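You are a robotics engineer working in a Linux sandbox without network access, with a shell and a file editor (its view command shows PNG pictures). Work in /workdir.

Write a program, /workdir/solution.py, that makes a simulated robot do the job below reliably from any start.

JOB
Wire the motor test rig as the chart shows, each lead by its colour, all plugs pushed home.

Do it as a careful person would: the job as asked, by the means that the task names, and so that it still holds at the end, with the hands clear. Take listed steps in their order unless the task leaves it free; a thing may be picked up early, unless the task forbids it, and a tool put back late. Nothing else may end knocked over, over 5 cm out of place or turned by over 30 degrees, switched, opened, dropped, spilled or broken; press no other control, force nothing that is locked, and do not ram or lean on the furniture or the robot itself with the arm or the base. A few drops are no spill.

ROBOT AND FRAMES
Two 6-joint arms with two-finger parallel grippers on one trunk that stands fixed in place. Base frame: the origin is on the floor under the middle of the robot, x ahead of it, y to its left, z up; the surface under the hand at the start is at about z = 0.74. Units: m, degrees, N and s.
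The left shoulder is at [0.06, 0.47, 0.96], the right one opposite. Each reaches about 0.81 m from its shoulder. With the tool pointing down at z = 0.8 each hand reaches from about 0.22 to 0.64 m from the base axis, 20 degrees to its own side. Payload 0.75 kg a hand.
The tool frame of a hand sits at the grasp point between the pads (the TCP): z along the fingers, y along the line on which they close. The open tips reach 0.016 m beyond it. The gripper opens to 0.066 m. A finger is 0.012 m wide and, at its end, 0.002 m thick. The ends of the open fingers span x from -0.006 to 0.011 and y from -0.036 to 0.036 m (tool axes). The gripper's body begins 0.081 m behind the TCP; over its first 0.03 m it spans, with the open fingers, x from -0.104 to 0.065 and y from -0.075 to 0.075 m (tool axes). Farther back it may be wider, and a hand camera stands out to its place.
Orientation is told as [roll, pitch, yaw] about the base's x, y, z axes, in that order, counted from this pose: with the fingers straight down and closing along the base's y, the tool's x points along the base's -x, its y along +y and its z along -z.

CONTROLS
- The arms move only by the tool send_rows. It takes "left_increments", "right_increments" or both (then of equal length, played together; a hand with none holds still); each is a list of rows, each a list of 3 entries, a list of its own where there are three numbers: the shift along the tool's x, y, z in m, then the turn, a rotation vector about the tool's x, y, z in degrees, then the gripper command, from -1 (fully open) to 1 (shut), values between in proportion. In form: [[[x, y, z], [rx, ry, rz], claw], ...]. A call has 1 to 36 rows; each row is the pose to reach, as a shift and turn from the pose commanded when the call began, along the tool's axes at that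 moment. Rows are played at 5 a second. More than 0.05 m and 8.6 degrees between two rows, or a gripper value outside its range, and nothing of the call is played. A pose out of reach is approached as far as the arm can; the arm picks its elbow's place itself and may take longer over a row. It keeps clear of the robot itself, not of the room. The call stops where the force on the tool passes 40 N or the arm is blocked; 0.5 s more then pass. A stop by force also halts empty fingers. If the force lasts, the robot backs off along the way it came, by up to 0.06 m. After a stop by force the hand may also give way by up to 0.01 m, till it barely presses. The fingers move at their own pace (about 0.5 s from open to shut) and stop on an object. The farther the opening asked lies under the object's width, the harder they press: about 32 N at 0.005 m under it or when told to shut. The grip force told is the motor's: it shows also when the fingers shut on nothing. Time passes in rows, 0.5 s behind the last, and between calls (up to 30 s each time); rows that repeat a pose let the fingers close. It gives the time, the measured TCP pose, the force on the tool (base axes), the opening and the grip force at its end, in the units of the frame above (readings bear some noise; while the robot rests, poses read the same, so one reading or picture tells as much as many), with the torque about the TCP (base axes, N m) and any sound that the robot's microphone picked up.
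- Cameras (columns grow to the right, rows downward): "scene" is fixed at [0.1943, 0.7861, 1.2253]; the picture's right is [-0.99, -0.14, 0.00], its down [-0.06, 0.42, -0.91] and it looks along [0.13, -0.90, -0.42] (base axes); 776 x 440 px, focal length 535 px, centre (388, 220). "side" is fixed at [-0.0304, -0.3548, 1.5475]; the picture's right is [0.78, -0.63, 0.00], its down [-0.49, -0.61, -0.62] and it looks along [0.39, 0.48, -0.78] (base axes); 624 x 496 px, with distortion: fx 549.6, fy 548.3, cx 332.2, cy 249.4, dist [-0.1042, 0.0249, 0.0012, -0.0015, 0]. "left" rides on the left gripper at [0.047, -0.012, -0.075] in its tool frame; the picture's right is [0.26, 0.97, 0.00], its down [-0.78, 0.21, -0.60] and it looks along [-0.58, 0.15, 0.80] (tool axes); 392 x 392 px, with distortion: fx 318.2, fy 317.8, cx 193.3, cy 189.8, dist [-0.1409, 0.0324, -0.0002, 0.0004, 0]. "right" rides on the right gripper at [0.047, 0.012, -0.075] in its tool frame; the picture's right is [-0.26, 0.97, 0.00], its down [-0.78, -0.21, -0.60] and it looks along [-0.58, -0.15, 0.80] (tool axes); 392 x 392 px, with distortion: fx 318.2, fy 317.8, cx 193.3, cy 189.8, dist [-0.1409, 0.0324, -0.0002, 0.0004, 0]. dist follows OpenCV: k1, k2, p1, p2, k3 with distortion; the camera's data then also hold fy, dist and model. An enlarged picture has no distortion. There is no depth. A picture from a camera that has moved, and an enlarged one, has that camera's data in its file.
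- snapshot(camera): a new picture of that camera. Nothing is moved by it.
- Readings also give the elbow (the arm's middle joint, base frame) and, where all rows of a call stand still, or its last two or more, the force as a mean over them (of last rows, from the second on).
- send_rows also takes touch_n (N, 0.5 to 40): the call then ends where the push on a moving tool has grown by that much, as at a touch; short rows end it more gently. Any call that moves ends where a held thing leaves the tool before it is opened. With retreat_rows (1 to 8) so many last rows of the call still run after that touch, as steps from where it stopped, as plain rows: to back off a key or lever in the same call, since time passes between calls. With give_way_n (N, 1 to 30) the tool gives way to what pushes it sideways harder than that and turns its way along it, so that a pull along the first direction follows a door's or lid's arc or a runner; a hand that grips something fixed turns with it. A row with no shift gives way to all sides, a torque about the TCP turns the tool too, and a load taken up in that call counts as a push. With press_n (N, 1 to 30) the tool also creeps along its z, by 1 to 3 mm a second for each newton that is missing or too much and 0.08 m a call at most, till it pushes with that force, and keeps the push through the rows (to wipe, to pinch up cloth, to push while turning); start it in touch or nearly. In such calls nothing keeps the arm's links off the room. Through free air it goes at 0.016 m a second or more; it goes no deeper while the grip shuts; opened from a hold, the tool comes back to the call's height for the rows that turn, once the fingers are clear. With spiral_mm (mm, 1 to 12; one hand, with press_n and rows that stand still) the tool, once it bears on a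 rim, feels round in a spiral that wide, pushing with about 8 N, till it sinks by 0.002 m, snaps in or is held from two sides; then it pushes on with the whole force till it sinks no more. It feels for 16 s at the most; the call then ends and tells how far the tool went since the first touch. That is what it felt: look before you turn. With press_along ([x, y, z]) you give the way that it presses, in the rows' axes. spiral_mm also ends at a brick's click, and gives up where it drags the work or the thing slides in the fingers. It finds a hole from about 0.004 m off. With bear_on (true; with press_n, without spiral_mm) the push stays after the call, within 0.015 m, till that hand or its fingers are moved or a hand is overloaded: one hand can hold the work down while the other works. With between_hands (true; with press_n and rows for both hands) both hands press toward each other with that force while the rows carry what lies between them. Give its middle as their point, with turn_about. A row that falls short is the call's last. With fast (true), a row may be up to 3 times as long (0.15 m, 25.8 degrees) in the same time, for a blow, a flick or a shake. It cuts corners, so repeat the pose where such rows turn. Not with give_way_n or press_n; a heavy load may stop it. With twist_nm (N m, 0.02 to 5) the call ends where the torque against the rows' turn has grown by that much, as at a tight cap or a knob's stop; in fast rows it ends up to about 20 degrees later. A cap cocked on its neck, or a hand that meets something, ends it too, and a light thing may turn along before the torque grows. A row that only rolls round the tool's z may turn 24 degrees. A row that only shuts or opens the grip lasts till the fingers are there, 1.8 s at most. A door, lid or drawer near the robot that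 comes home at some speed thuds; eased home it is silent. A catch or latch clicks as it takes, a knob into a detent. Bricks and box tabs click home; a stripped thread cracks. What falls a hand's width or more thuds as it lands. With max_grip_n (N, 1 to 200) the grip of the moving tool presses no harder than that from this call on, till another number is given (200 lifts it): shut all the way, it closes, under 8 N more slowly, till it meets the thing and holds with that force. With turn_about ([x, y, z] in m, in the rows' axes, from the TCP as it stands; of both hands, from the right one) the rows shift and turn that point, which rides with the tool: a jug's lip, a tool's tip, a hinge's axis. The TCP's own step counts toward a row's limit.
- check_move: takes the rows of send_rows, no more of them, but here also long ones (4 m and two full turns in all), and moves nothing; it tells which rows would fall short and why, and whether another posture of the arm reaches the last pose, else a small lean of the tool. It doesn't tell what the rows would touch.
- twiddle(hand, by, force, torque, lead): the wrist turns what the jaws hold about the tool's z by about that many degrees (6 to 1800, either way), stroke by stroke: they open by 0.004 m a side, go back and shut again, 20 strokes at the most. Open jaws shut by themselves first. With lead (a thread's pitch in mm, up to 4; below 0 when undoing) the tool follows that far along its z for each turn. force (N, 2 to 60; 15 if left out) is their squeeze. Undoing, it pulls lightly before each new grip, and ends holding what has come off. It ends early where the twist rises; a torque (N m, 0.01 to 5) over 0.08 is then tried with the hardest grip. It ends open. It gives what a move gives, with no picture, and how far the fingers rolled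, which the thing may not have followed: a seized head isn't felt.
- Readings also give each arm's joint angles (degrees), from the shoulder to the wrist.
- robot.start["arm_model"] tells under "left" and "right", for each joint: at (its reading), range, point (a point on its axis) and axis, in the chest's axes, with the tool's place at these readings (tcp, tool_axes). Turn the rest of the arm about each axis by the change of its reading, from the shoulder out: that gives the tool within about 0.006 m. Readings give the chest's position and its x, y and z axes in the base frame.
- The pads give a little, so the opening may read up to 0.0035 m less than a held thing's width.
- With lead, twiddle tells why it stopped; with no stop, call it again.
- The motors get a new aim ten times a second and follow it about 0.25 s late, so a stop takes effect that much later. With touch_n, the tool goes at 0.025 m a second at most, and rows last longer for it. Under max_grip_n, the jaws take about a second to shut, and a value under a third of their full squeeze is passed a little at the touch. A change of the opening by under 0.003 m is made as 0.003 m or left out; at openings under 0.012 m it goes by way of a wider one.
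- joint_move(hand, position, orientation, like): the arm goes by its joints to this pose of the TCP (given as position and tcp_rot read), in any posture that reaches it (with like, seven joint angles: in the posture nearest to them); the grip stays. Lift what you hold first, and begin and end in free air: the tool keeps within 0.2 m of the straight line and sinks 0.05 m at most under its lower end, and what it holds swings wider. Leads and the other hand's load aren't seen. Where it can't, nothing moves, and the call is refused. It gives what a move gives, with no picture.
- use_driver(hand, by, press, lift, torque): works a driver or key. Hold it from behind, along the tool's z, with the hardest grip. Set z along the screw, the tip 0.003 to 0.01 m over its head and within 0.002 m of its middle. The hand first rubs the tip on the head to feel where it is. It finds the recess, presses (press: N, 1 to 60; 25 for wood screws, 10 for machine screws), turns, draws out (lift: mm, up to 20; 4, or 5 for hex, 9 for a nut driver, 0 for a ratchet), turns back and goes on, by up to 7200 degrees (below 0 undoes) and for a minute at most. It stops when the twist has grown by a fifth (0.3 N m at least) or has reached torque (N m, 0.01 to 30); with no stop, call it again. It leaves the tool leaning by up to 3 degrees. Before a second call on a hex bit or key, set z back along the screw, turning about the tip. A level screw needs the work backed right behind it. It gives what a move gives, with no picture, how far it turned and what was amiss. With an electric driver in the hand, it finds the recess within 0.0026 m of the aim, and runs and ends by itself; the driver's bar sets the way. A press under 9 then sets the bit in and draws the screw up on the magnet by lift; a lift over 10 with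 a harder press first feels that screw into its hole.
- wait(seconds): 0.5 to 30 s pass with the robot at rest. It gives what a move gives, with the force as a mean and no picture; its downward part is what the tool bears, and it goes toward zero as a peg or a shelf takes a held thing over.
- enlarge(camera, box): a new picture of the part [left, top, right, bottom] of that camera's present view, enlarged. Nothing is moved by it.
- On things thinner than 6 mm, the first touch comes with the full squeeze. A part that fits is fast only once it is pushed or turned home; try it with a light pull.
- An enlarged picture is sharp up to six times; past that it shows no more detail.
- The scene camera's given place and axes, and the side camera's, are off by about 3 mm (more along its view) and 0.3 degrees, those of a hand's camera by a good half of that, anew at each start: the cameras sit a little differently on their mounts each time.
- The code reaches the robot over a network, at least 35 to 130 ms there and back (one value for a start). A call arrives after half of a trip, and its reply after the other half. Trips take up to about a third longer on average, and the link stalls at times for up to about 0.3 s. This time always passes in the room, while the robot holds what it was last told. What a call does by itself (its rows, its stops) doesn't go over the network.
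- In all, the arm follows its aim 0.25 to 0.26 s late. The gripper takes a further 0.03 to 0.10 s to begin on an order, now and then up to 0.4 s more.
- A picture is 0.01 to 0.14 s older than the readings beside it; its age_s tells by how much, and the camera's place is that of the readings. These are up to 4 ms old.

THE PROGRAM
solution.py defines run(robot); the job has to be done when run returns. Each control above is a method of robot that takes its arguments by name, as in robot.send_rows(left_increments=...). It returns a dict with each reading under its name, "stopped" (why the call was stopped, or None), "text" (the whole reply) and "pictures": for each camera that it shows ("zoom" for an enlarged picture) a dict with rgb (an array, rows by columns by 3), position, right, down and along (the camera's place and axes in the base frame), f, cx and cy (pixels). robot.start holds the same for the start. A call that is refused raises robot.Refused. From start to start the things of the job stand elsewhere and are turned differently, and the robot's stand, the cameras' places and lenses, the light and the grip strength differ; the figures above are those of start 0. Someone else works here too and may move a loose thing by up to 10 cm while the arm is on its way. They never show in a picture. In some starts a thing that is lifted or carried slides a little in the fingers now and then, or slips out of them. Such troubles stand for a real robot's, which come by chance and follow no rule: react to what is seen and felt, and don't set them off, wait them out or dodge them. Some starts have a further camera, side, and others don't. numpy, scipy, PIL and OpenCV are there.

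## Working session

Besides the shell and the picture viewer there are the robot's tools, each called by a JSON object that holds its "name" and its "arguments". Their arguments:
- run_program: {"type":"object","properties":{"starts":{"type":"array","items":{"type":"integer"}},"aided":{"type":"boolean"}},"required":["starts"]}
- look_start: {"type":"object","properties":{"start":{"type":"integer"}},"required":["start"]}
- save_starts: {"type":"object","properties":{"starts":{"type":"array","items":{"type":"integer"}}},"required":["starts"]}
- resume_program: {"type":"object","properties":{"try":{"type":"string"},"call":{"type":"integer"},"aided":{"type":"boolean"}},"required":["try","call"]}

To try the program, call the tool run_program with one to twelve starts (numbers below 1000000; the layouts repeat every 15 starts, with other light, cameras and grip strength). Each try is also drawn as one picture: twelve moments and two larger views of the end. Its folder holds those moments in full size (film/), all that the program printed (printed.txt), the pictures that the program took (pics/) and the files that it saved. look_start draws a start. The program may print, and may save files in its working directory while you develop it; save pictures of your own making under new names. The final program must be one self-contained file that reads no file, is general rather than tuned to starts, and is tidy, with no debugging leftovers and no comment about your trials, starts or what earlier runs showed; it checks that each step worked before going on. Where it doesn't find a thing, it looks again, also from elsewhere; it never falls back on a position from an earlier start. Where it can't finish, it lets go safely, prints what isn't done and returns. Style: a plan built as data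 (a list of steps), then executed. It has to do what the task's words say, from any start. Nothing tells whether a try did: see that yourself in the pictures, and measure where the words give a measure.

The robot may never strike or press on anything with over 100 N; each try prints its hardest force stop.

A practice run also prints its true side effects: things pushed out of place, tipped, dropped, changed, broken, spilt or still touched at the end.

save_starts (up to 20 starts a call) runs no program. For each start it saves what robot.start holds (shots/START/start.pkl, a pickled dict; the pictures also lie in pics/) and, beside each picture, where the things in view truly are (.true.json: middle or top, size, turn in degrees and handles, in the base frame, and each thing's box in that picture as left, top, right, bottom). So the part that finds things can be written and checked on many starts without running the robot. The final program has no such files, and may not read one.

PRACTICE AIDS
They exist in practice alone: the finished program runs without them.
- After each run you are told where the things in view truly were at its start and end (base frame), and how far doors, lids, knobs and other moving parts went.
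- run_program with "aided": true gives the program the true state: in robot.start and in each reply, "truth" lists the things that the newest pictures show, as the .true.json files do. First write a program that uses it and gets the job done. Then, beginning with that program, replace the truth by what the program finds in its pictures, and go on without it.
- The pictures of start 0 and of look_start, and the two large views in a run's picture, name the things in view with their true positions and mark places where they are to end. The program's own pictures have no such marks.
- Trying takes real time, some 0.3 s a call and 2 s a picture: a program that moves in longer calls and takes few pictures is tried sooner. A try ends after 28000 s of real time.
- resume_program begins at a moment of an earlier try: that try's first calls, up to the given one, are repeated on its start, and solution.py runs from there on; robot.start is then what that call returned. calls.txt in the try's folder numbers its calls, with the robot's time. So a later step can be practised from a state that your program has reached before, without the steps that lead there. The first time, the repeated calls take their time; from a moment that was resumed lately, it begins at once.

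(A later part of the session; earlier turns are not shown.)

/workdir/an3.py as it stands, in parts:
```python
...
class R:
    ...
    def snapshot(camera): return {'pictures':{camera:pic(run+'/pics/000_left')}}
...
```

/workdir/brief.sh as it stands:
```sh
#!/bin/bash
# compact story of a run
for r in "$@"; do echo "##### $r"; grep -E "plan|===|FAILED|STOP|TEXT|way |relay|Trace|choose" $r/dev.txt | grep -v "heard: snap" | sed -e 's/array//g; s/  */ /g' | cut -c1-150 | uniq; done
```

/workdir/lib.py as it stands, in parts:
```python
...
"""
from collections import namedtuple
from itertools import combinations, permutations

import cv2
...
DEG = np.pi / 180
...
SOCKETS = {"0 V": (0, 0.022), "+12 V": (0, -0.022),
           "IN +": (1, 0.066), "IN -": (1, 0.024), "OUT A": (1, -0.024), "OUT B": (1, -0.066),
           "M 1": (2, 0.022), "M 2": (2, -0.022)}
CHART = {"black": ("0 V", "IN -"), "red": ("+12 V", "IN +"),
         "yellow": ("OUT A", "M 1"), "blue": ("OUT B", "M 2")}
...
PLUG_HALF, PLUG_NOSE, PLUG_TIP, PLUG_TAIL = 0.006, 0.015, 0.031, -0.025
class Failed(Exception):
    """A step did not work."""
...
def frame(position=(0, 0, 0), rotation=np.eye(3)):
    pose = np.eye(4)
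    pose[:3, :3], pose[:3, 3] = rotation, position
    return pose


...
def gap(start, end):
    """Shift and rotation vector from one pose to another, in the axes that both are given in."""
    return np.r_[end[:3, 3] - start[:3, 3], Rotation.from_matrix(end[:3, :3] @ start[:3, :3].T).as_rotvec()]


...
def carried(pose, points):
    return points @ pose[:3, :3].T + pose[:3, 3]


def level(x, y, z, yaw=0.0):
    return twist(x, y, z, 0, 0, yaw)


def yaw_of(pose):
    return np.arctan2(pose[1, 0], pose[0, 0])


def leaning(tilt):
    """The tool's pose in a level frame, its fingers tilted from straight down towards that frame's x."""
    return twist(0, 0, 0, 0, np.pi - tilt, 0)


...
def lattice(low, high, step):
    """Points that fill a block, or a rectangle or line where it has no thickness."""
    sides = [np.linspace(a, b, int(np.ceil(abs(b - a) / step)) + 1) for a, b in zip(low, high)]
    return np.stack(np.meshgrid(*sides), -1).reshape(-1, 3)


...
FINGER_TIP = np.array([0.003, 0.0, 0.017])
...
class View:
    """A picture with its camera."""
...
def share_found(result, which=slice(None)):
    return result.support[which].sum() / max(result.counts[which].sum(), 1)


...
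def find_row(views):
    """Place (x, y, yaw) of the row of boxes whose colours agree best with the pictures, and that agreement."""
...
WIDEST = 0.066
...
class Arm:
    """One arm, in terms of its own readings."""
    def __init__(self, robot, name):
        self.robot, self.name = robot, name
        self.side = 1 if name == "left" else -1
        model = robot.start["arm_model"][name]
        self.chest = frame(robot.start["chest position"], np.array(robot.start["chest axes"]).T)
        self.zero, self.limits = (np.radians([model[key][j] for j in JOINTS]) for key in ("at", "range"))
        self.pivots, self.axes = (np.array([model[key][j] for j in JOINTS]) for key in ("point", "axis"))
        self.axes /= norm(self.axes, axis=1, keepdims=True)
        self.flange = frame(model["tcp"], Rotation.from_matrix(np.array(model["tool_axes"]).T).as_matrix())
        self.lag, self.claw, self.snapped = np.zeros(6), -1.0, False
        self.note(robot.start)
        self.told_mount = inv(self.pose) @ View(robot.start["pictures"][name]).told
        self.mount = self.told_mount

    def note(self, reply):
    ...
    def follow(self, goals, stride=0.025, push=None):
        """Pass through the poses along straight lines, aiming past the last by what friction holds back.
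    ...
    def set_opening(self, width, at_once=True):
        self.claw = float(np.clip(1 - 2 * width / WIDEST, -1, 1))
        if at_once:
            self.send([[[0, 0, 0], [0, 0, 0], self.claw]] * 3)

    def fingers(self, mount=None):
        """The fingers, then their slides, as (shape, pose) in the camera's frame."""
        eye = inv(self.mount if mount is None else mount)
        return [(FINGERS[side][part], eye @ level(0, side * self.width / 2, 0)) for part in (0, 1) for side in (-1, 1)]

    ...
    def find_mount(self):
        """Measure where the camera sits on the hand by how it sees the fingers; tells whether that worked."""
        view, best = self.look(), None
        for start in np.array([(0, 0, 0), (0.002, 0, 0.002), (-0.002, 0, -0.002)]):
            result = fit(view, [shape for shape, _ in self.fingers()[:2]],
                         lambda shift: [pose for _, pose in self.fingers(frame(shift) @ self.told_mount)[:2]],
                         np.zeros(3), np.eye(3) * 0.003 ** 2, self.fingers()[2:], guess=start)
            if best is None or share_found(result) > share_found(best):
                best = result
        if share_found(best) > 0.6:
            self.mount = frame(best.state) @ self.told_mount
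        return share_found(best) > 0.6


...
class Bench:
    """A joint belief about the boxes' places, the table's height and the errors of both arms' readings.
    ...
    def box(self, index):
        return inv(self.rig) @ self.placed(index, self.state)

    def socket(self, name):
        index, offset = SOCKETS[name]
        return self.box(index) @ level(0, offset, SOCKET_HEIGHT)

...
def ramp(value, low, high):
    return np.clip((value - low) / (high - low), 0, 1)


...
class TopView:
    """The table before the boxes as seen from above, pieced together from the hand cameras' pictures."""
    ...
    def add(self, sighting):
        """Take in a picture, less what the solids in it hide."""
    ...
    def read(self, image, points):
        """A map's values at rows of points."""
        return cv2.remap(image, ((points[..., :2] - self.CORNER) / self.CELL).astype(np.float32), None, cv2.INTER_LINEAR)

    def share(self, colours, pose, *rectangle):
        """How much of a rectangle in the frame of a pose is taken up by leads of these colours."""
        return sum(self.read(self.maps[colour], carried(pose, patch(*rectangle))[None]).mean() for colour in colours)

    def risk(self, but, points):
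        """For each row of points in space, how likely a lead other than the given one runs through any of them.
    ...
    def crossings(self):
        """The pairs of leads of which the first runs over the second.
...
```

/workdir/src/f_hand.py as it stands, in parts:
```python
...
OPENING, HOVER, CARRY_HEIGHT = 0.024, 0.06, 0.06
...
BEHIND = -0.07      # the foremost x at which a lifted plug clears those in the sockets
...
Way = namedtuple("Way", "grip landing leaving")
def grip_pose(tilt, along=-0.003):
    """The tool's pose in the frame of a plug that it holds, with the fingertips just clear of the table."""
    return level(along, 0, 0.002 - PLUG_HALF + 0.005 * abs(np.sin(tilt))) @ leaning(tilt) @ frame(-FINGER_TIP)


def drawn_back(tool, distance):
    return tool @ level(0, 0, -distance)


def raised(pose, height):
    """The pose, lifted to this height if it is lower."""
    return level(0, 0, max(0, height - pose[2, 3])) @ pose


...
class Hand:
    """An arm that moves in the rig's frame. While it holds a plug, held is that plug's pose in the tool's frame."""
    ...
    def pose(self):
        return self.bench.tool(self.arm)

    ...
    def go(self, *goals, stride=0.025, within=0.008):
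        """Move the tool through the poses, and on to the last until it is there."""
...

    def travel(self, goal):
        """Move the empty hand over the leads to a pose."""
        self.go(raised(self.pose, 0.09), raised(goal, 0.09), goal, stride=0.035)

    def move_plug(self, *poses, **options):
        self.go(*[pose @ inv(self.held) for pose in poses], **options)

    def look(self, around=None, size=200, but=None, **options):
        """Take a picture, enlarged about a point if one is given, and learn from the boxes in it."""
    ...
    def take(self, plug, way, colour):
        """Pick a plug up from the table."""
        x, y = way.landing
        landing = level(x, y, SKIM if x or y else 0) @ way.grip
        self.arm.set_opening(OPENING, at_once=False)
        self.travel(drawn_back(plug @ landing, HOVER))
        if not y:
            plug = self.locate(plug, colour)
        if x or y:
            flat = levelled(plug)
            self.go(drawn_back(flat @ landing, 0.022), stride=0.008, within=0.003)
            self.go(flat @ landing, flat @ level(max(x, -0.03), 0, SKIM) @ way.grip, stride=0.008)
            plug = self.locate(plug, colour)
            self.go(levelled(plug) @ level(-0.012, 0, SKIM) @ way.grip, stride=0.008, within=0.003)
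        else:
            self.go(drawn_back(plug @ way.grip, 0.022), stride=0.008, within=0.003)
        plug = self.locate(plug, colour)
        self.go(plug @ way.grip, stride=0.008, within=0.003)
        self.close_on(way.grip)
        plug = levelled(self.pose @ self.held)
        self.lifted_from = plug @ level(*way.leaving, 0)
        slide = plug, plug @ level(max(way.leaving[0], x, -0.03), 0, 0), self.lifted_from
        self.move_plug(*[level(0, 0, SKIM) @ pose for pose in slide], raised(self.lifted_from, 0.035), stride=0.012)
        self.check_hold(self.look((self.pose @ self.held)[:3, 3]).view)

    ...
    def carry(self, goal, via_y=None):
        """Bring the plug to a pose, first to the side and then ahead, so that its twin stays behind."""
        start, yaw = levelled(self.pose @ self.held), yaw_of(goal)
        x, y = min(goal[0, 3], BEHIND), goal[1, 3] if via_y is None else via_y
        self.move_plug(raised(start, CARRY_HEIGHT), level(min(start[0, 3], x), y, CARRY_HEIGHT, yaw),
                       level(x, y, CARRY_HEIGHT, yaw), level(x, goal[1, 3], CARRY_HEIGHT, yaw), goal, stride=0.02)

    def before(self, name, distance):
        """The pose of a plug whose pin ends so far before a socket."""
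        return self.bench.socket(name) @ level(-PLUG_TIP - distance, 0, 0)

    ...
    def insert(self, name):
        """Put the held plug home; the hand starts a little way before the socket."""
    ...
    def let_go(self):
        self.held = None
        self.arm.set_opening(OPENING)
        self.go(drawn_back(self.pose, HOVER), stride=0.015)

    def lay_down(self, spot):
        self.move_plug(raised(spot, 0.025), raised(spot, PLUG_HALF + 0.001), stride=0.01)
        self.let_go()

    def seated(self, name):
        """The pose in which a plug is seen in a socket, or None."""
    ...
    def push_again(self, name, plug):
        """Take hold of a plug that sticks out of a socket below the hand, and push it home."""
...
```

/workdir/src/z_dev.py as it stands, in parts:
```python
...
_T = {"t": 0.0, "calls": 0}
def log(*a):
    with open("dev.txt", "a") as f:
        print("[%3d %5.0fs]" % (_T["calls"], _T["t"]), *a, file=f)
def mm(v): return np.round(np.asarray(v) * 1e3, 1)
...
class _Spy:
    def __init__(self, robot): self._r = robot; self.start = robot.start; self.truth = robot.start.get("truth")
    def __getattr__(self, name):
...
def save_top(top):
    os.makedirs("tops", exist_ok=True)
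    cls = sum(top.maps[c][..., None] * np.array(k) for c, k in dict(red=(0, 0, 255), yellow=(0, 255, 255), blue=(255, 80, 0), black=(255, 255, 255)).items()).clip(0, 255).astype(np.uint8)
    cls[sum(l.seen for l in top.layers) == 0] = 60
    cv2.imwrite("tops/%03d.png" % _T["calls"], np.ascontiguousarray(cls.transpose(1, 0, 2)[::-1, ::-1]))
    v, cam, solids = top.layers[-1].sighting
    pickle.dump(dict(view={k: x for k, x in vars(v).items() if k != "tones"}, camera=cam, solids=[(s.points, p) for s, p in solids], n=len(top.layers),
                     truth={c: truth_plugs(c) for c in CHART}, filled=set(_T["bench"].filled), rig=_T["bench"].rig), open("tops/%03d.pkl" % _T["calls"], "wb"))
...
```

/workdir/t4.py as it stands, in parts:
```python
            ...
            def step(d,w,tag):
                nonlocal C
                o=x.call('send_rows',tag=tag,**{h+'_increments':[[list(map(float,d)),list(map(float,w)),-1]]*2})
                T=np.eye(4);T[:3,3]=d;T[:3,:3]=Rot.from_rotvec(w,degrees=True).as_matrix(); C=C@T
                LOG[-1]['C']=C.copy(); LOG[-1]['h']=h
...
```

```bash
cd /workdir && cat > src/g_job.py <<'E'


# ---------------------------------------------------------------- choosing how to take a plug

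Choice = namedtuple("Choice", "merit hand way")
Attempt = namedtuple("Attempt", "plug way")

LANDINGS = np.array([(-x, y) for x in (0, 0.015, 0.03, 0.045, 0.06, 0.08) for y in (0, -0.015, 0.015, -0.03, 0.03)
                     if x > 0.02 or not y])
FRONT_COLUMN = lattice((0.0, -0.008, 0.008), (PLUG_TIP + 0.003, 0.008, 0.032), 0.004)
LEAST_EASE = -3 * DEG


class Approach:
    """Weighs the ways to take one plug so that no other lead gets between the fingers or onto the plug."""

    def __init__(self, hands, top, colour, plug, attempts):
        self.hands, self.bench, self.top, self.colour, self.plug = hands, hands[0].bench, top, colour, plug
        self.failed = [way for place, way in attempts if norm(gap(place, plug)[:3]) < 0.02]

    def risks(self, points, shifts):
        """What it costs that cords may run through these points of the plug's frame, shifted by each (x, y)."""
        moved = points + np.c_[shifts, np.zeros(len(shifts))][:, None]
        return 25 * np.maximum(self.top.risk(self.colour, carried(self.plug, moved)) - 0.2, 0)

    def grips(self, tilts):
        """The grips for which there is room, with their costs."""
        for tilt in tilts:
            for along in (-0.003, -0.008, 0.002):
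                grip = grip_pose(tilt * DEG, along)
                room = min(self.bench.room(drawn_back(self.plug @ grip, back), OPENING) for back in (0, 0.02, 0.04, HOVER))
                clutter = sum(self.top.share(CHART, self.plug, along - 0.006, along + 0.006, side * 0.01, side * 0.015)
                              for side in (-1, 1))
                if room > 0.001:
                    yield (10 * clutter + 500 * abs(along + 0.003) + 0.3 * abs(tilt - 30) + max(0, 5 - 1000 * room)
                           + 2 * sum(np.allclose(grip, way.grip) for way in self.failed)), grip

    def cheapest(self, hand, grip, shifts, costs, rises):
        """The cheapest shift at which the hand can stand, and its cost."""
        for k in costs.argsort():
            tools = [level(0, 0, rise) @ self.plug @ level(*shifts[k], 0) @ grip for rise in rises]
            if (hand.ease(*tools, drawn_back(tools[0], HOVER)) > LEAST_EASE
                    and min(self.bench.room(tool, OPENING) for tool in tools) > 0.001):
                return shifts[k], costs[k]
        return shifts[0], np.inf

    def landing(self, hand, grip):
        rise = np.arange(0.004, 0.037, 0.004)[:, None] * grip[:3, 2] / grip[2, 2]
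        shaft = lattice((-0.009, -0.016, 0), (0.009, 0.016, 0), 0.003)[:, None] + carried(grip, FINGER_TIP) + rise
        repeats = sum((LANDINGS == way.landing).all(1) for way in self.failed)
        costs = self.risks(shaft.reshape(-1, 3), LANDINGS) + np.abs(LANDINGS) @ (50, 150) + 8 * repeats
        return self.cheapest(hand, grip, LANDINGS, costs, [0])

    def leaving(self, hand, grip, landing):
        exits = carried(self.plug, np.array([(landing[0] - extra, landing[1], 0) for extra in (0, 0.012, 0.024, 0.036, 0.05)]))
        exits[:, 0] = np.minimum(exits[:, 0], BEHIND)
        exits = carried(inv(self.plug), exits)[:, :2]
        return self.cheapest(hand, grip, exits, self.risks(FRONT_COLUMN, exits) + np.arange(len(exits)), [0, 0.04])

    def best(self, tilts, goals=()):
        """The best hand and way among those that can bring the plug to the goals, or None."""
        best = None
        for cost, grip in sorted(self.grips(tilts), key=lambda pair: pair[0]):
            for hand in self.hands if best is None or 10 - cost > best.merit else ():
                ease = hand.ease(*[pose @ grip for pose in (*goals, self.plug)])
                if ease > LEAST_EASE:
                    landing, cost_in = self.landing(hand, grip)
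                    leaving, cost_out = self.leaving(hand, grip, landing)
                    merit = min(ease / DEG, 10) - cost - cost_in - cost_out
                    if merit > (best.merit if best else -np.inf):
                        best = Choice(merit, hand, Way(grip, landing, leaving))
        log("choose", mm(self.plug[:2, 3]), "%.0f" % (yaw_of(self.plug) / DEG), best and ("%.1f %s tilt %.0f along %.0f" % (best.merit, best.hand.arm.name, np.arcsin(best.way.grip[0, 2]) / DEG, 1e3 * carried(best.way.grip, FINGER_TIP)[0]), mm(best.way.landing).tolist(), mm(best.way.leaving).tolist()))  # dev
        return best

    def is_open(self):
        """Whether the plug can plainly be taken and lifted where it lies."""
        return self.risks(lattice((-0.03, -0.016, 0.004), (PLUG_TIP, 0.016, 0.032), 0.004), [(0, 0)])[0] < 3


# ---------------------------------------------------------------- the job

STATIONS = (0.27, 0.15, 0.04, -0.04, -0.15, -0.27)      # the y from which the table is scanned
LEG = 0.125                                             # from the back of a plug to the middle of its lead
SPREAD = 0.13                                           # how far apart a lead's ends lie without dragging each other
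TILTS = (30, 25, 35, 20, 40, 15, 10)                    # degrees; what a plug can be pushed home with
COLOUR_FOR = {name: colour for colour, names in CHART.items() for name in names}


def parking_pose(arm):
    return level(0.24, 0.38 * arm.side, 0.97) @ leaning(5 * DEG)


class Job:
    """The steps that a plan is made of."""

    def __init__(self, robot):
        self.robot, self.arms = robot, [Arm(robot, "left"), Arm(robot, "right")]
        self.bench, self.hands, self.busy = None, [], None
        self.last_seen, self.crossings, self.home = {}, set(), set()
        self.attempts = {colour: [] for colour in CHART}

    def use(self, hand):
        """Park the hand that has been at work, unless it is this one."""
        if self.busy not in (None, hand):
            arm = self.busy.arm
            arm.follow([self.bench.rig @ raised(self.busy.pose, 0.14), parking_pose(arm)], 0.04)
        self.busy = hand
        return hand

    def hand_for(self, *goals):
        return self.use(max(self.hands, key=lambda hand: min(hand.ease(*goals), 5 * DEG) + 1e-3 * (hand is self.busy)))

    def park(self):
        self.use(None)

    def find_rig(self):
        """Find the row of boxes roughly: by the fixed cameras, or else by the hands' cameras from above."""
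        for arm in self.arms:
            arm.follow([parking_pose(arm)], 0.04)
            arm.find_mount()
        fixed = [name for name in ("scene", "side") if name in self.robot.start["pictures"]]
        row, agreement = find_row([View(reply["pictures"][name]) for name in fixed
                                   for reply in (self.robot.start, self.robot.snapshot(camera=name))])
        log("row", row, agreement, [arm.mount_found for arm in self.arms])  # dev
        if agreement < 0.3:
            views = []
            for arm in self.arms:
                arm.follow([level(0.33, 0.1 * arm.side, 1.0) @ leaning(5 * DEG)], 0.04)
                views.append(arm.look())
                arm.follow([parking_pose(arm)], 0.04)
            row, agreement = find_row(views)
            log("row", row, agreement)  # dev
        if agreement < 0.3:
            raise Failed("the rig is not to be seen")
        self.bench = Bench(self.arms, row)
        self.hands = [Hand(arm, self.bench) for arm in self.arms]
        _T["bench"] = self.bench  # dev

    def calibrate(self, side):
        """Let a hand look at the boxes from several places, to learn the errors of its arm's readings."""
        hand, own, good = self.use(self.hands[side < 0]), 1 - side, 0
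        for index, back, y, z, tilt, yaw in ((own, 0.14, 0, 0.13, 25, 0), (own, 0.09, -0.02, 0.07, 30, 0),
                                             (1, 0.15, 0.09, 0.12, 30, -10), (1, 0.11, 0.04, 0.07, 33, 0)):
            goal = self.bench.box(index) @ level(-back, y * side, z, yaw * side * DEG) @ leaning(tilt * DEG)
            while hand.ease(goal) < 0 and goal[1, 3] * side < 0.2 and index == 1:
                goal = level(0, 0.02 * side, 0) @ goal
            hand.go(goal, stride=0.035)
            if not hand.arm.mount_found:
                hand.arm.find_mount()
            hand.look(tries=12, needed=0.62 if good else 0.75)
            good += hand.sighted
        if good < 2:
            raise Failed("the %s hand does not see the boxes" % hand.arm.name)

    def scan(self, top, y, x=-0.17):
        goal = level(x, np.clip(y, -0.33, 0.33), 0.17) @ leaning(-10 * DEG)
        hand = self.hand_for(goal)
        hand.travel(goal, WIDEST)
        top.add(hand.look())
        save_top(top)  # dev

    def survey(self):
        top = TopView()
        for y in STATIONS[::-1]:
            self.scan(top, y)
        self.last_seen = {colour: [pose for pose, score in top.plugs(colour, 2) if score > 0.5] for colour in CHART}
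        self.crossings = top.crossings()

    def wiring_order(self):
        """The leads in an order in which none drags one that lies on it, and finished ones cover few loose plugs."""
        ys = {colour: [self.bench.socket(name)[1, 3] for name in names] for colour, names in CHART.items()}

        def cover(colour, plug):
            left, right = ys[colour]
            vertex = (-0.05 - np.sqrt(LEG ** 2 - ((left - right) / 2) ** 2), (left + right) / 2)
            corners = np.array([(0, left), (-0.05, left), vertex, (-0.05, right), (0, right)], np.float32)
            inside = cv2.pointPolygonTest(corners, tuple(plug[:2, 3]), True)
            return ramp(abs(inside), 0.035, 0.01) + 0.3 * (inside > 0)

        def harm(first, later):
            travel = max((abs(plug[1, 3] - np.mean(ys[first])) for plug in self.last_seen[first]), default=0.1)
            return sum(cover(first, plug) for plug in self.last_seen[later]) + 15 * travel * ((later, first) in self.crossings)

        return min(permutations(CHART), key=lambda order: sum(harm(*pair) for pair in combinations(order, 2)))

    def find_loose(self, colour, count):
        """At most so many plugs of a colour that lie on the table, from left to right, and the map that shows them."""
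        top, found, doubted = TopView(), [], [attempt.plug for attempt in self.attempts[colour]]
        near = np.mean([pose[1, 3] for pose in self.last_seen[colour] or map(self.bench.socket, CHART[colour])])
        stations = sorted(STATIONS, key=lambda y: abs(y - near))
        places = [(near, -0.17)] + [(y, x) for ys in (stations[:3], stations[3:]) for x in (-0.17, -0.24) for y in ys]
        for k, place in enumerate(places):
            self.scan(top, *place)
            found = top.plugs(colour, count, doubted)
            if sum(score > (0.78 if k < 3 else 0.66) for _, score in found) == count:
                break
        plugs = sorted([pose for pose, score in found if score > 0.5], key=lambda pose: -pose[1, 3])
        if not plugs:
            raise Failed("no loose %s plug is to be seen" % colour)
        self.last_seen[colour] = plugs
        return plugs, top

    def choose(self, colour, names):
        """Which loose plug to take next, for which socket and how; without a choice if it has to be moved first."""
        plugs, top = self.find_loose(colour, len(names))
        approaches = [Approach(self.hands, top, colour, plug, self.attempts[colour]) for plug in plugs]
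        if not all(approach.is_open() for approach in approaches):
            for y, x in ((0.07, -0.19), (-0.06, -0.12)):
                self.scan(top, np.mean([plug[1, 3] for plug in plugs]) + y, x)
        options = []
        for name, approach, twin in zip(names, approaches * 2, (plugs * 2)[len(plugs) - 1::-1] * 2):
            seat = self.bench.seat(name)
            choice = approach.best(TILTS, [seat, seat @ level(-0.05, 0, 0)])
            spread = (seat[1, 3] - twin[1, 3]) * (1 if name == names[0] else -1)
            options.append(((choice.merit if choice else -25) - 50 * max(3 * (SPREAD - spread), spread - SPREAD),
                            name, approach, choice))
        return max(options, key=lambda option: option[0])[1:]

    def take(self, approach, choice):
        self.attempts[approach.colour].append(Attempt(approach.plug, choice.way))
        self.use(choice.hand).take(approach.plug, choice.way, approach.colour)

    def bring_within_reach(self, approach, name):
        """Lay a plug on a free spot from which it can be taken straight to its socket."""
        colour, plug, seat = approach.colour, approach.plug, self.bench.seat(name)
        spots = [level(x, y + shift, PLUG_HALF, yaw * DEG) for x in (-0.1, -0.13, -0.16) for shift in (0, -0.025, 0.025)
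                 for y in (plug[1, 3], inv(self.bench.rig)[1, 3], seat[1, 3]) for yaw in (0, -45, 45)]
        spots.sort(key=lambda spot: 3 * approach.top.share(CHART.keys() - {colour}, spot, -0.04, 0.04, -0.03, 0.03)
                   + abs(yaw_of(spot)) / 4 + norm(gap(plug, spot)[:3]))
        choice, grip = approach.best((*TILTS, 0)), grip_pose(20 * DEG)
        for spot in spots if choice else ():
            if (choice.hand.ease(spot @ choice.way.grip) > 0
                    and max(hand.ease(spot @ grip, seat @ grip) for hand in self.hands) > 3 * DEG):
                log("relay to", mm(spot[:3, 3]), yaw_of(spot) / DEG)  # dev
                self.take(approach, choice)
                choice.hand.carry(raised(spot, 0.04))
                choice.hand.lay_down(spot)
                self.last_seen[colour] = [spot]
                return
        raise Failed("the %s plug lies where no hand can take it" % colour)

    def connect(self, colour):
        """Put one of a lead's loose plugs into one of its empty sockets."""
        names = [name for name in CHART[colour] if name not in self.bench.filled]
        if not names:
            return
        log("=== connect", colour, names)  # dev
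        for _ in range(3):
            name, approach, choice = self.choose(colour, names)
            if choice:
                break
            self.bring_within_reach(approach, name)
        else:
            raise Failed("the %s plug cannot be brought to %s" % (colour, name))
        log("--> ", name)  # dev
        self.take(approach, choice)
        hand, y, via_y = choice.hand, self.bench.seat(name)[1, 3], None
        twins = [plug[1, 3] for plug in self.last_seen[colour] if plug is not approach.plug]
        if twins and approach.plug[0, 3] < -0.08:
            via_y = max(y, twins[0] + 0.12) if name == names[0] else min(y, twins[0] - 0.12)
            if hand.ease(level(BEHIND, via_y, CARRY_HEIGHT) @ inv(hand.held)) < 0:
                via_y = None
        hand.carry(hand.before(name, 0.026), via_y)
        hand.insert(name)
        self.bench.filled.add(name)
        self.attempts[colour] = []
        self.last_seen[colour] = [level(0, np.clip(twin, y - 0.18, y + 0.18), 0) for twin in twins]
        hand.let_go()

    def inspect(self, name):
        """Look whether a socket's plug is there and home, and push it again if it sticks out."""
        self.home.discard(name)
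        for tilt in (25, 15, 35):
            goal = drawn_back(self.bench.seat(name) @ grip_pose(tilt * DEG), HOVER)
            hand = self.hand_for(goal)
            hand.travel(goal, OPENING)
            plug = hand.seated(name)
            if plug is not None:
                break
        else:
            self.bench.filled.discard(name)
            return
        self.bench.filled.add(name)
        if (inv(self.bench.seat(name)) @ plug)[0, 3] < -0.0025:
            hand.push_again(name, plug)
            raise Failed("the plug in %s is not home" % name)
        self.home.add(name)

    def recover(self):
        """Lay down what the working hand holds, and draw the hand back."""
        hand = self.busy
        with suppress(Failed):
            if hand and hand.held is not None:
                hand.move_plug(level(-0.02, 0, 0) @ hand.pose @ hand.held, stride=0.008)
                hand.carry(raised(hand.lifted_from, 0.04))
                hand.lay_down(hand.lifted_from)
        with suppress(Failed):
            if hand and (hand.held is not None or hand.pose[2, 3] < 0.07):
                hand.let_go()


def execute(job, plan, each_needed=False):
    """Run the steps in turn, each up to three times; tells whether it got to the end."""
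    for step, *arguments in plan:
        for _ in range(3):
            try:
                step(job, *arguments)
                break
            except (Failed, job.robot.Refused) as trouble:
                log("FAILED", step.__name__, arguments, trouble)  # dev
                job.recover()
        else:
            if each_needed:
                return False
    return True


def run(robot):
    job = Job(robot)
    if execute(job, [(Job.find_rig,), (Job.calibrate, 1), (Job.calibrate, -1), (Job.survey,)], each_needed=True):
        order = job.wiring_order()
        log("plan", order)  # dev
        plan = [(Job.connect, colour) for colour in order for _ in CHART[colour]]
        plan += [(Job.inspect, name) for name in reversed(SOCKETS)]
        for _ in range(4):
            execute(job, plan)
            if job.home == set(SOCKETS):
                break
    execute(job, [(Job.park,)])
    for name in SOCKETS:
        if name not in job.home:
            print("Not done: no %s plug is home in %s." % (COLOUR_FOR[name], name))
E
python3 - <<'E'
p='/workdir/src/a_models.py'; s=open(p).read()
s=s.replace("from collections import namedtuple\n","from collections import namedtuple\nfrom contextlib import suppress\n"); open(p,'w').write(s)
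p='/workdir/src/c_arm.py'; s=open(p).read()
s=s.replace("        self.mount = self.told_mount\n","        self.mount, self.mount_found = self.told_mount, False\n")
s=s.replace('''how it sees the fingers; tells whether that worked."""''','''how it sees the fingers."""''')
s=s.replace('''            self.mount = frame(best.state) @ self.told_mount
        return share_found(best) > 0.6
''','''            self.mount, self.mount_found = frame(best.state) @ self.told_mount, True
''')
open(p,'w').write(s)
p='/workdir/src/f_hand.py'; s=open(p).read()
s=s.replace('''    def travel(self, goal):
        """Move the empty hand over the leads to a pose."""
''','''    def travel(self, goal, opening):
        """Move the empty hand over the leads to a pose, and open it so far on the way."""
        self.arm.set_opening(opening, at_once=False)
''')
s=s.replace('''        self.arm.set_opening(OPENING, at_once=False)
        self.travel(drawn_back(plug @ landing, HOVER))''','''        self.travel(drawn_back(plug @ landing, HOVER), OPENING)''')
open(p,'w').write(s)
p='/workdir/src/z_dev.py'; s=open(p).read()
s=s.replace('self.truth = robot.start.get("truth")','self.truth = robot.start.get("truth"); self.Refused = robot.Refused')
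open(p,'w').write(s)
E
sed -i 's/plan|===|FAILED|STOP|TEXT|way |relay|Trace|choose/plan|===|FAILED|STOP|TEXT|-->|relay|Trace|choose|over |Error|propped/' brief.sh; ./build.sh /dev/null; python3 -m pyflakes lib.py 2>/dev/null | grep -v -E "'log'|'mm'|'six'|truth_gap|save_top|_T" 
```

```text
(no output)
```

```bash
cd /workdir && ls && wc -l src/*.py && cat src/a_models.py src/b_vision.py
```

```text
an1.py
an2.py
an3.py
an4.py
an5.py
an6.py
ba.py
ba2.py
base_x.py
brief.sh
build.sh
dettest.py
ease.py
ease2.py
fing.py
fr.py
geo.py
grid.py
kin.py
kin2.py
lagan.py
lay.py
lay2.py
lib.py
mont.py
pics
probe_an.py
probe_body.py
rows.pkl
runs
shots
solution.py
src
start0
survtest.py
t1.py
t2.py
t3.py
t4.py
t5.py
t6.py
t7.py
t8.py
topan.py
toprgb.py
trow.py
v
vis0.py
  142 src/a_models.py
  210 src/b_vision.py
  145 src/c_arm.py
  106 src/d_bench.py
  167 src/e_topview.py
  233 src/f_hand.py
  332 src/g_job.py
   73 src/z_dev.py
 1408 total
"""Wire the motor test rig: four leads, eight banana plugs, each pushed home in its socket.

The arms' readings are some millimetres and degrees off, so all is measured by fitting the
outlines of boxes, sockets, plugs and fingers to the hand cameras' pictures.
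Units are metres and radians unless a name or comment says otherwise; poses are 4 x 4 matrices.
"""
from collections import namedtuple
from contextlib import suppress
from itertools import combinations, permutations

import cv2
import numpy as np
from numpy.linalg import inv, norm
from scipy.spatial import ConvexHull
from scipy.spatial.transform import Rotation

DEG = np.pi / 180

# The rig, left to right. A box's frame lies at the foot of its front, x pointing into the box.
Box = namedtuple("Box", "along_row width rgb")
BOXES = [Box(0.205, 0.11, (150, 152, 145)), Box(0.0, 0.18, (45, 78, 108)), Box(-0.205, 0.11, (45, 110, 68))]
BOX_DEPTH, BOX_HEIGHT, SOCKET_HEIGHT = 0.075, 0.075, 0.034
SOCKETS = {"0 V": (0, 0.022), "+12 V": (0, -0.022),
           "IN +": (1, 0.066), "IN -": (1, 0.024), "OUT A": (1, -0.024), "OUT B": (1, -0.066),
           "M 1": (2, 0.022), "M 2": (2, -0.022)}
CHART = {"black": ("0 V", "IN -"), "red": ("+12 V", "IN +"),
         "yellow": ("OUT A", "M 1"), "blue": ("OUT B", "M 2")}
TABLE_Z, TABLE_RGB = 0.74, (125, 160, 148)

# A plug's frame lies in the middle of its body, x pointing along the pin.
PLUG_HALF, PLUG_NOSE, PLUG_TIP, PLUG_TAIL = 0.006, 0.015, 0.031, -0.025


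class Failed(Exception):
    """A step did not work."""


# ---------------------------------------------------------------- poses and shapes

def frame(position=(0, 0, 0), rotation=np.eye(3)):
    pose = np.eye(4)
    pose[:3, :3], pose[:3, 3] = rotation, position
    return pose


def twist(*six):
    """The pose of a shift and a rotation vector."""
    return frame(six[:3], Rotation.from_rotvec(six[3:]).as_matrix())


def gap(start, end):
    """Shift and rotation vector from one pose to another, in the axes that both are given in."""
    return np.r_[end[:3, 3] - start[:3, 3], Rotation.from_matrix(end[:3, :3] @ start[:3, :3].T).as_rotvec()]


def nudged(pose, step):
    """The pose that lies at this gap from the given one."""
    return frame(pose[:3, 3] + step[:3], Rotation.from_rotvec(step[3:]).as_matrix() @ pose[:3, :3])


def carried(pose, points):
    return points @ pose[:3, :3].T + pose[:3, 3]


def level(x, y, z, yaw=0.0):
    return twist(x, y, z, 0, 0, yaw)


def yaw_of(pose):
    return np.arctan2(pose[1, 0], pose[0, 0])


def leaning(tilt):
    """The tool's pose in a level frame, its fingers tilted from straight down towards that frame's x."""
    return twist(0, 0, 0, 0, np.pi - tilt, 0)


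class Shape:
    """A convex solid or flat figure, given by points on it."""

    def __init__(self, points):
        self.points = np.array(points, float)
        self.planes = None
        if np.ptp(self.points, axis=0).min() > 0:
            self.planes = np.unique(ConvexHull(self.points).equations.round(6), axis=0)

    def distance(self, points):
        """About how far outside this solid the nearest of the points lies."""
        return (points @ self.planes[:, :3].T + self.planes[:, 3]).max(1).min()

    def blocks(self, eye, points, margin):
        """Which of the points this solid, grown by the margin, hides from the eye."""
        height = self.planes[:, :3] @ eye + self.planes[:, 3] - margin
        rate = (points - eye) @ self.planes[:, :3].T
        reach = -height / np.where(np.abs(rate) < 1e-12, 1e-12, rate)
        return np.where(rate < 0, reach, 0).max(1) < np.minimum(np.where(rate >= 0, reach, 1).min(1), 1)


def lattice(low, high, step):
    """Points that fill a block, or a rectangle or line where it has no thickness."""
    sides = [np.linspace(a, b, int(np.ceil(abs(b - a) / step)) + 1) for a, b in zip(low, high)]
    return np.stack(np.meshgrid(*sides), -1).reshape(-1, 3)


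def rounded_block(low, high, radius):
    round_, up = np.meshgrid(*[np.linspace(0, np.pi / 2, 5)] * 2)
    octant = np.stack([np.cos(round_) * np.cos(up), np.sin(round_) * np.cos(up), np.sin(up)], -1).reshape(-1, 3)
    middle, half = np.add(high, low) / 2, np.subtract(high, low) / 2
    return Shape(np.vstack([middle + np.array([i, j, k]) * (half - radius + radius * octant[:21])
                            for i in (-1, 1) for j in (-1, 1) for k in (-1, 1)]))


def turned(profile, sides=16):
    """The figure of revolution about x through these (x, radius) pairs."""
    angles = np.linspace(0, 2 * np.pi, sides, endpoint=False)
    return Shape([(x, r * np.cos(a), r * np.sin(a)) for x, r in profile for a in angles])


BOX_SHAPES = [rounded_block((0, -b.width / 2, 0), (BOX_DEPTH, b.width / 2, BOX_HEIGHT), 0.003) for b in BOXES]
SOCKET_SHAPES = [turned([(0, 0.009)], 48), turned([(0, 0.0023)], 24)]
PLUG_BODY = rounded_block((-PLUG_NOSE, -PLUG_HALF, -PLUG_HALF), (PLUG_NOSE, PLUG_HALF, PLUG_HALF), 0.002)
PLUG_PIN = turned([(PLUG_NOSE, 0.002)] + [(PLUG_TIP - 0.002 + 0.002 * np.sin(a), 0.002 * np.cos(a))
                                          for a in np.linspace(0, 1.5, 5)])
PLUG_SLEEVE = turned([(-PLUG_NOSE, 0.0041), (PLUG_TAIL, 0.0026)])
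PLUG_CORD = turned([(PLUG_TAIL, 0.003), (PLUG_TAIL - 0.02, 0.004)], 8)
PLUG_SHAPES = [PLUG_BODY, PLUG_PIN, PLUG_SLEEVE]

# What a hand must not touch: a box's front, the fittings on its top, a plug.
BOX_SKINS = [np.vstack([lattice((0, -b.width / 2, 0), (0, b.width / 2, BOX_HEIGHT), 0.006),
                        lattice((0.015, -b.width / 2, 0.075), (BOX_DEPTH, b.width / 2, 0.105), 0.02)]) for b in BOXES]
PLUG_SKIN = np.vstack([lattice((-PLUG_NOSE, -PLUG_HALF, -PLUG_HALF), (PLUG_NOSE, PLUG_HALF, PLUG_HALF), 0.006),
                       PLUG_SLEEVE.points[::4]])

# The finger on the tool's +y side and the slide that carries it, measured from its pad.
FINGER = np.array([(0.0081, 0, 0.017), (-0.0018, 0, 0.017), (0.0081, 0.002, 0.017), (-0.0018, 0.002, 0.017),
                   (0.0209, 0.0066, -0.05), (-0.0259, 0.0066, -0.05), (0.0209, 0.033, -0.05), (-0.0259, 0.033, -0.05)])
SLIDE = np.array([(x, y, z) for x, z in ((0.0305, -0.047), (0.0265, -0.037), (0.0, -0.04), (0.0, -0.062), (0.029, -0.062))
                  for y in (0.0095, 0.04)])
FINGERS = {side: (Shape(FINGER * (1, side, 1)), Shape(SLIDE * (1, side, 1))) for side in (-1, 1)}
FINGER_TIP = np.array([0.003, 0.0, 0.017])
PALM = Shape(np.vstack([lattice((-0.104, -0.075, -0.2), (0.065, 0.075, -0.081), 1),
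                        lattice((0.03, -0.03, -0.068), (0.065, 0.03, -0.068), 1)]))


# ---------------------------------------------------------------- fitting shapes to pictures

class View:
    """A picture with its camera."""

    def __init__(self, picture):
        self.rgb = picture["rgb"]
        self.focal = np.array([picture["f"], picture.get("fy", picture["f"])])
        self.centre = np.array([picture["cx"], picture["cy"]])
        self.lens = picture.get("dist", np.zeros(5))
        axes = np.column_stack([picture["right"], picture["down"], picture["along"]])
        self.told = frame(picture["position"], Rotation.from_matrix(axes).as_matrix())
        self.tones = cv2.GaussianBlur(np.sqrt(self.rgb.astype(np.float32) / 255), (0, 0), 0.8)

    def project(self, points):
        """Pixels of points that are given in the camera's frame."""
        x, y = np.moveaxis(points[..., :2] / np.maximum(points[..., 2:], 1e-3), -1, 0)
        k1, k2, p1, p2 = self.lens[:4]
        r2 = np.minimum(x * x + y * y, 1.5)
        gain = 1 + k1 * r2 + k2 * r2 * r2
        return self.centre + self.focal * np.stack([x * gain + 2 * p1 * x * y + p2 * (r2 + 2 * x * x),
                                                    y * gain + 2 * p2 * x * y + p1 * (r2 + 2 * y * y)], -1)

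    def shows(self, pixels, border=2):
        return ((pixels > border) & (pixels < np.array(self.rgb.shape[1::-1]) - 1 - border)).all(-1)

    def sample(self, pixels, image=None):
        return cv2.remap(self.tones if image is None else image, np.clip(pixels, -9, 9999).astype(np.float32),
                         None, cv2.INTER_LINEAR, borderMode=cv2.BORDER_REPLICATE)

    def outline(self, shape, pose, spacing=4):
        """Points along a shape's outline, in its own frame, and the outline's normals in the picture."""
        seen = carried(pose, shape.points)
        if seen[:, 2].min() < 0.005:
            return np.zeros((0, 3)), np.zeros((0, 2))
        flat = (seen[:, :2] / seen[:, 2:] * self.focal).astype(np.float32)
        first = cv2.convexHull(flat, returnPoints=False)[:, 0]
        second = np.roll(first, -1)
        sides = flat[second] - flat[first]
        lengths = norm(sides, axis=1) + 1e-9
        marks = np.r_[0, np.cumsum(lengths)]
        places = np.linspace(0, marks[-1], int(np.clip(marks[-1] / spacing, 12, 500)), endpoint=False)
        k = np.searchsorted(marks, places, side="right") - 1
        share = (places - marks[k]) / lengths[k]
        share = (share * seen[first[k], 2] / (share * seen[first[k], 2] + (1 - share) * seen[second[k], 2]))[:, None]
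        points = shape.points[first[k]] * (1 - share) + shape.points[second[k]] * share
        return points, sides[k, ::-1] * (1, -1) / lengths[k, None]

    def nearest_edges(self, pixels, normals, span):
        """How far along each normal the likeliest edge lies, and how strong it is."""
        steps = np.arange(-span - 1, span + 1.01, 0.5)
        lines = pixels[:, None] + normals[:, None] * steps[:, None]
        across = (normals[:, ::-1] * (1.2, -1.2))[:, None]
        profile = (self.sample(lines - across) + self.sample(lines) + self.sample(lines + across)) / 3
        slope = norm(profile[:, 2:] - profile[:, :-2], axis=-1)
        before, at, after, steps = slope[:, :-2], slope[:, 1:-1], slope[:, 2:], steps[2:-2]
        merit = np.where((at >= before) & (at >= after), at * np.exp(-(steps / span) ** 2), 0)
        best = np.arange(len(merit)), merit.argmax(1)
        bend = np.minimum(before[best] - 2 * at[best] + after[best], -1e-6)
        return (steps[best[1]] + np.clip(0.25 * (before[best] - after[best]) / bend, -0.5, 0.5),
                np.where(merit[best] > 0, at[best], 0))

    def best_shift(self, pixels, normals, radius):
        """The shift in the picture that lays the most outline on edges running its way."""
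        dx, dy = cv2.Sobel(self.tones, -1, 1, 0), cv2.Sobel(self.tones, -1, 0, 1)
        maps = []
        for angle in np.arange(8) * np.pi / 8:
            along = norm(dx * np.cos(angle) + dy * np.sin(angle), axis=-1)
            athwart = norm(dy * np.cos(angle) - dx * np.sin(angle), axis=-1)
            strength = np.clip(along - 0.7 * athwart, 0, 0.15).astype(np.float32)
            maps.append(np.pad(cv2.GaussianBlur(strength, (0, 0), 1.5 + radius / 25), radius))
        size = 2 * radius + 1
        votes = np.zeros((size, size), np.float32)
        kinds = np.round(np.arctan2(normals[:, 1], normals[:, 0]) / np.pi * 8).astype(int) % 8
        for (u, v), kind in zip(np.round(pixels).astype(int), kinds):
            votes += maps[kind][v:v + size, u:u + size]
        away = np.linspace(-1, 1, size) ** 2
        votes *= 1 - 0.15 * (away + away[:, None])
        return np.array(np.unravel_index(votes.argmax(), votes.shape)[::-1]) - radius


def hidden(points, solids, margin):
    """Which points lie behind any of the (shape, pose) solids, all in the camera's frame."""
    result = np.zeros(len(points), bool)
    for shape, pose in solids:
        back = inv(pose)
        result |= shape.blocks(back[:3, 3], carried(back, points), margin)
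    return result


Fit = namedtuple("Fit", "state covariance support counts")


def fit(view, shapes, poses_of, mean, covariance, screens=(), guess=None):
    """Update a Gaussian belief so that the shapes, at poses_of(state) in the camera's frame, meet the edges seen.

    The screens are (shape, pose) solids that may be in the way. For each shape the result also tells
    how many outline points were in view and how many of them found an edge.
    """
    state, information = mean if guess is None else guess, inv(covariance)
    poses = poses_of(state)
    rates = np.array([[gap(a, b) / 1e-6 for a, b in zip(poses, poses_of(state + 1e-6 * unit))]
                      for unit in np.eye(len(state))])
    result = Fit(mean, covariance, np.zeros(len(shapes)), np.zeros(len(shapes)))
    for span in (None, 9, 6, 4, 3, 3):
        poses = poses_of(state)
        outlines = [view.outline(shape, pose) for shape, pose in zip(shapes, poses)]
        owner = np.concatenate([np.full(len(own), k) for k, (own, _) in enumerate(outlines)])
        points = np.vstack([carried(pose, own) for pose, (own, _) in zip(poses, outlines)])
        normals = np.vstack([own for _, own in outlines])
        keep = view.shows(view.project(points), 4)
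        keep[keep] = ~hidden(points[keep], screens, 0.0008)
        for k, shape in enumerate(shapes):
            if shape.planes is not None:
                others = keep & (owner != k)
                keep[others] = ~hidden(points[others], [(shape, poses[k])], -0.0003)
        if keep.sum() < 12:
            return result
        owner, points, normals = owner[keep], points[keep], normals[keep]
        pixels = view.project(points)
        levers = points - np.array(poses)[owner, :3, 3]
        motion = rates[:, owner, :3] + np.cross(rates[:, owner, 3:], levers)
        slopes = ((view.project(points + 1e-6 * motion) - pixels) * normals).sum(-1).T / 1e-6
        if span is None:
            spread = np.sqrt(np.mean(np.sum(slopes @ covariance * slopes, 1)))
            offsets = normals @ view.best_shift(pixels, normals, int(np.clip(3 * spread, 4, 60)))
            found, scale = np.ones(len(pixels), bool), 1e3
        else:
            offsets, strength = view.nearest_edges(pixels, normals, span)
            found, scale = strength > 0.008, span / 3
        noise = np.maximum(2.0, 0.0005 * view.focal[0] / points[:, 2])
        step = np.zeros(len(state))
        for _ in range(4):
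            weighted = slopes.T * (found / (1 + ((offsets - slopes @ step) / scale) ** 2) ** 2 / noise ** 2)
            total = information + weighted @ slopes
            step = np.linalg.solve(total, weighted @ offsets - (information @ (state - mean) if span else 0))
        state = state + step
    good = found & (np.abs(offsets - slopes @ step) < 1.2)
    return Fit(state, inv(total), np.bincount(owner, good, len(shapes)), np.bincount(owner, None, len(shapes)))


def share_found(result, which=slice(None)):
    return result.support[which].sum() / max(result.counts[which].sum(), 1)


def best_fit(view, shapes, poses_of, mean, covariance, screens, tries):
    """Fit from the mean, and then from other guesses until most of the outline is found."""
    guesses = np.random.default_rng(0).multivariate_normal(mean, covariance, tries - 1)
    best = fit(view, shapes, poses_of, mean, covariance, screens)
    for guess in guesses:
        if share_found(best) > 0.8:
            break
        best = max(best, fit(view, shapes, poses_of, mean, covariance, screens, guess=guess), key=share_found)
    return best


# How far a plug may be from where it is expected, along and about its own axes.
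SCANNED = np.array([0.005, 0.002, 0.001, 2 * DEG, 2 * DEG, 7 * DEG])
LYING = np.array([0.004, 0.004, 0.002, 2 * DEG, 2 * DEG, 5 * DEG])
PROPPED = np.array([0.005, 0.004, 0.006, 15 * DEG, 12 * DEG, 6 * DEG])
HELD = np.array([0.003, 0.0005, 0.002, 1.5 * DEG, 5 * DEG, 2 * DEG])
SEATED = np.array([0.004, 0.0005, 0.0005, 3 * DEG, 1 * DEG, 1 * DEG])


def fit_plug(view, guess, spread, screens, tries=1, shapes=PLUG_SHAPES):
    """A plug's pose in the camera's frame, near a guess with this spread, and the share of its outline found."""
    result = best_fit(view, shapes, lambda six: [guess @ twist(*six)] * len(shapes), np.zeros(6),
                      np.diag(np.square(spread)), [*screens, (PLUG_CORD, guess)], tries)
    return guess @ twist(*result.state), share_found(result) * (result.counts.sum() > 30)


def tints(rgb):
    """Colour apart from brightness: the logarithms of red and of blue against green."""
    logs = np.log(np.asarray(rgb, np.float32) + 10)
    return logs[..., (0, 2)] - logs[..., 1:2]


def find_row(views):
    """Place (x, y, yaw) of the row of boxes whose colours agree best with the pictures, and that agreement."""
    spots, colours = [], []
    for box in BOXES:
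        for y in box.along_row + np.linspace(-0.44, 0.44, 6) * box.width:
            spots += [(0, y, 0.01), (0, y, 0.05), (0, y, 0.068), (0.008, y, BOX_HEIGHT), (0.067, y, BOX_HEIGHT)]
            spots += [(-0.012, y, 0), (-0.03, y, 0)]
            colours += [box.rgb] * 5 + [TABLE_RGB] * 2
    spots, expected = np.array(spots) + (0, 0, TABLE_Z), tints(colours)
    maps = [tints(cv2.GaussianBlur(view.rgb, (0, 0), 2)) for view in views]

    def agreement(xs, ys, yaw):
        places = np.stack(np.meshgrid(xs, ys, [0.0]), -1).reshape(-1, 1, 3)
        points = carried(level(0, 0, 0, yaw), spots) + places
        total = np.zeros(len(places))
        for view, image in zip(views, maps):
            pixels = view.project(carried(inv(view.told), points))
            used = view.shows(pixels)[..., None]
            count = used.sum(1, keepdims=True) + 1e-6
            seen, model = (used * (a - (used * a).sum(1, keepdims=True) / count)
                           for a in (view.sample(pixels, image), expected))
            total += (seen * model).sum((1, 2)) / np.sqrt(
                ((seen ** 2).sum((1, 2)) + 1) * ((expected - expected.mean(0)) ** 2).sum())
        k = total.argmax()
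        return total[k] / len(views), places[k, 0, 0], places[k, 0, 1], yaw

    _, x, y, yaw = max(agreement(np.arange(0.3, 0.7, 0.012), np.arange(-0.35, 0.35, 0.012), yaw)
                       for yaw in np.arange(-24, 25, 3) * DEG)
    near = np.linspace(-0.018, 0.018, 13)
    score, *place = max(agreement(x + near, y + near, yaw + turn) for turn in np.arange(-4, 4.1, 0.5) * DEG)
    return np.array(place), score
```

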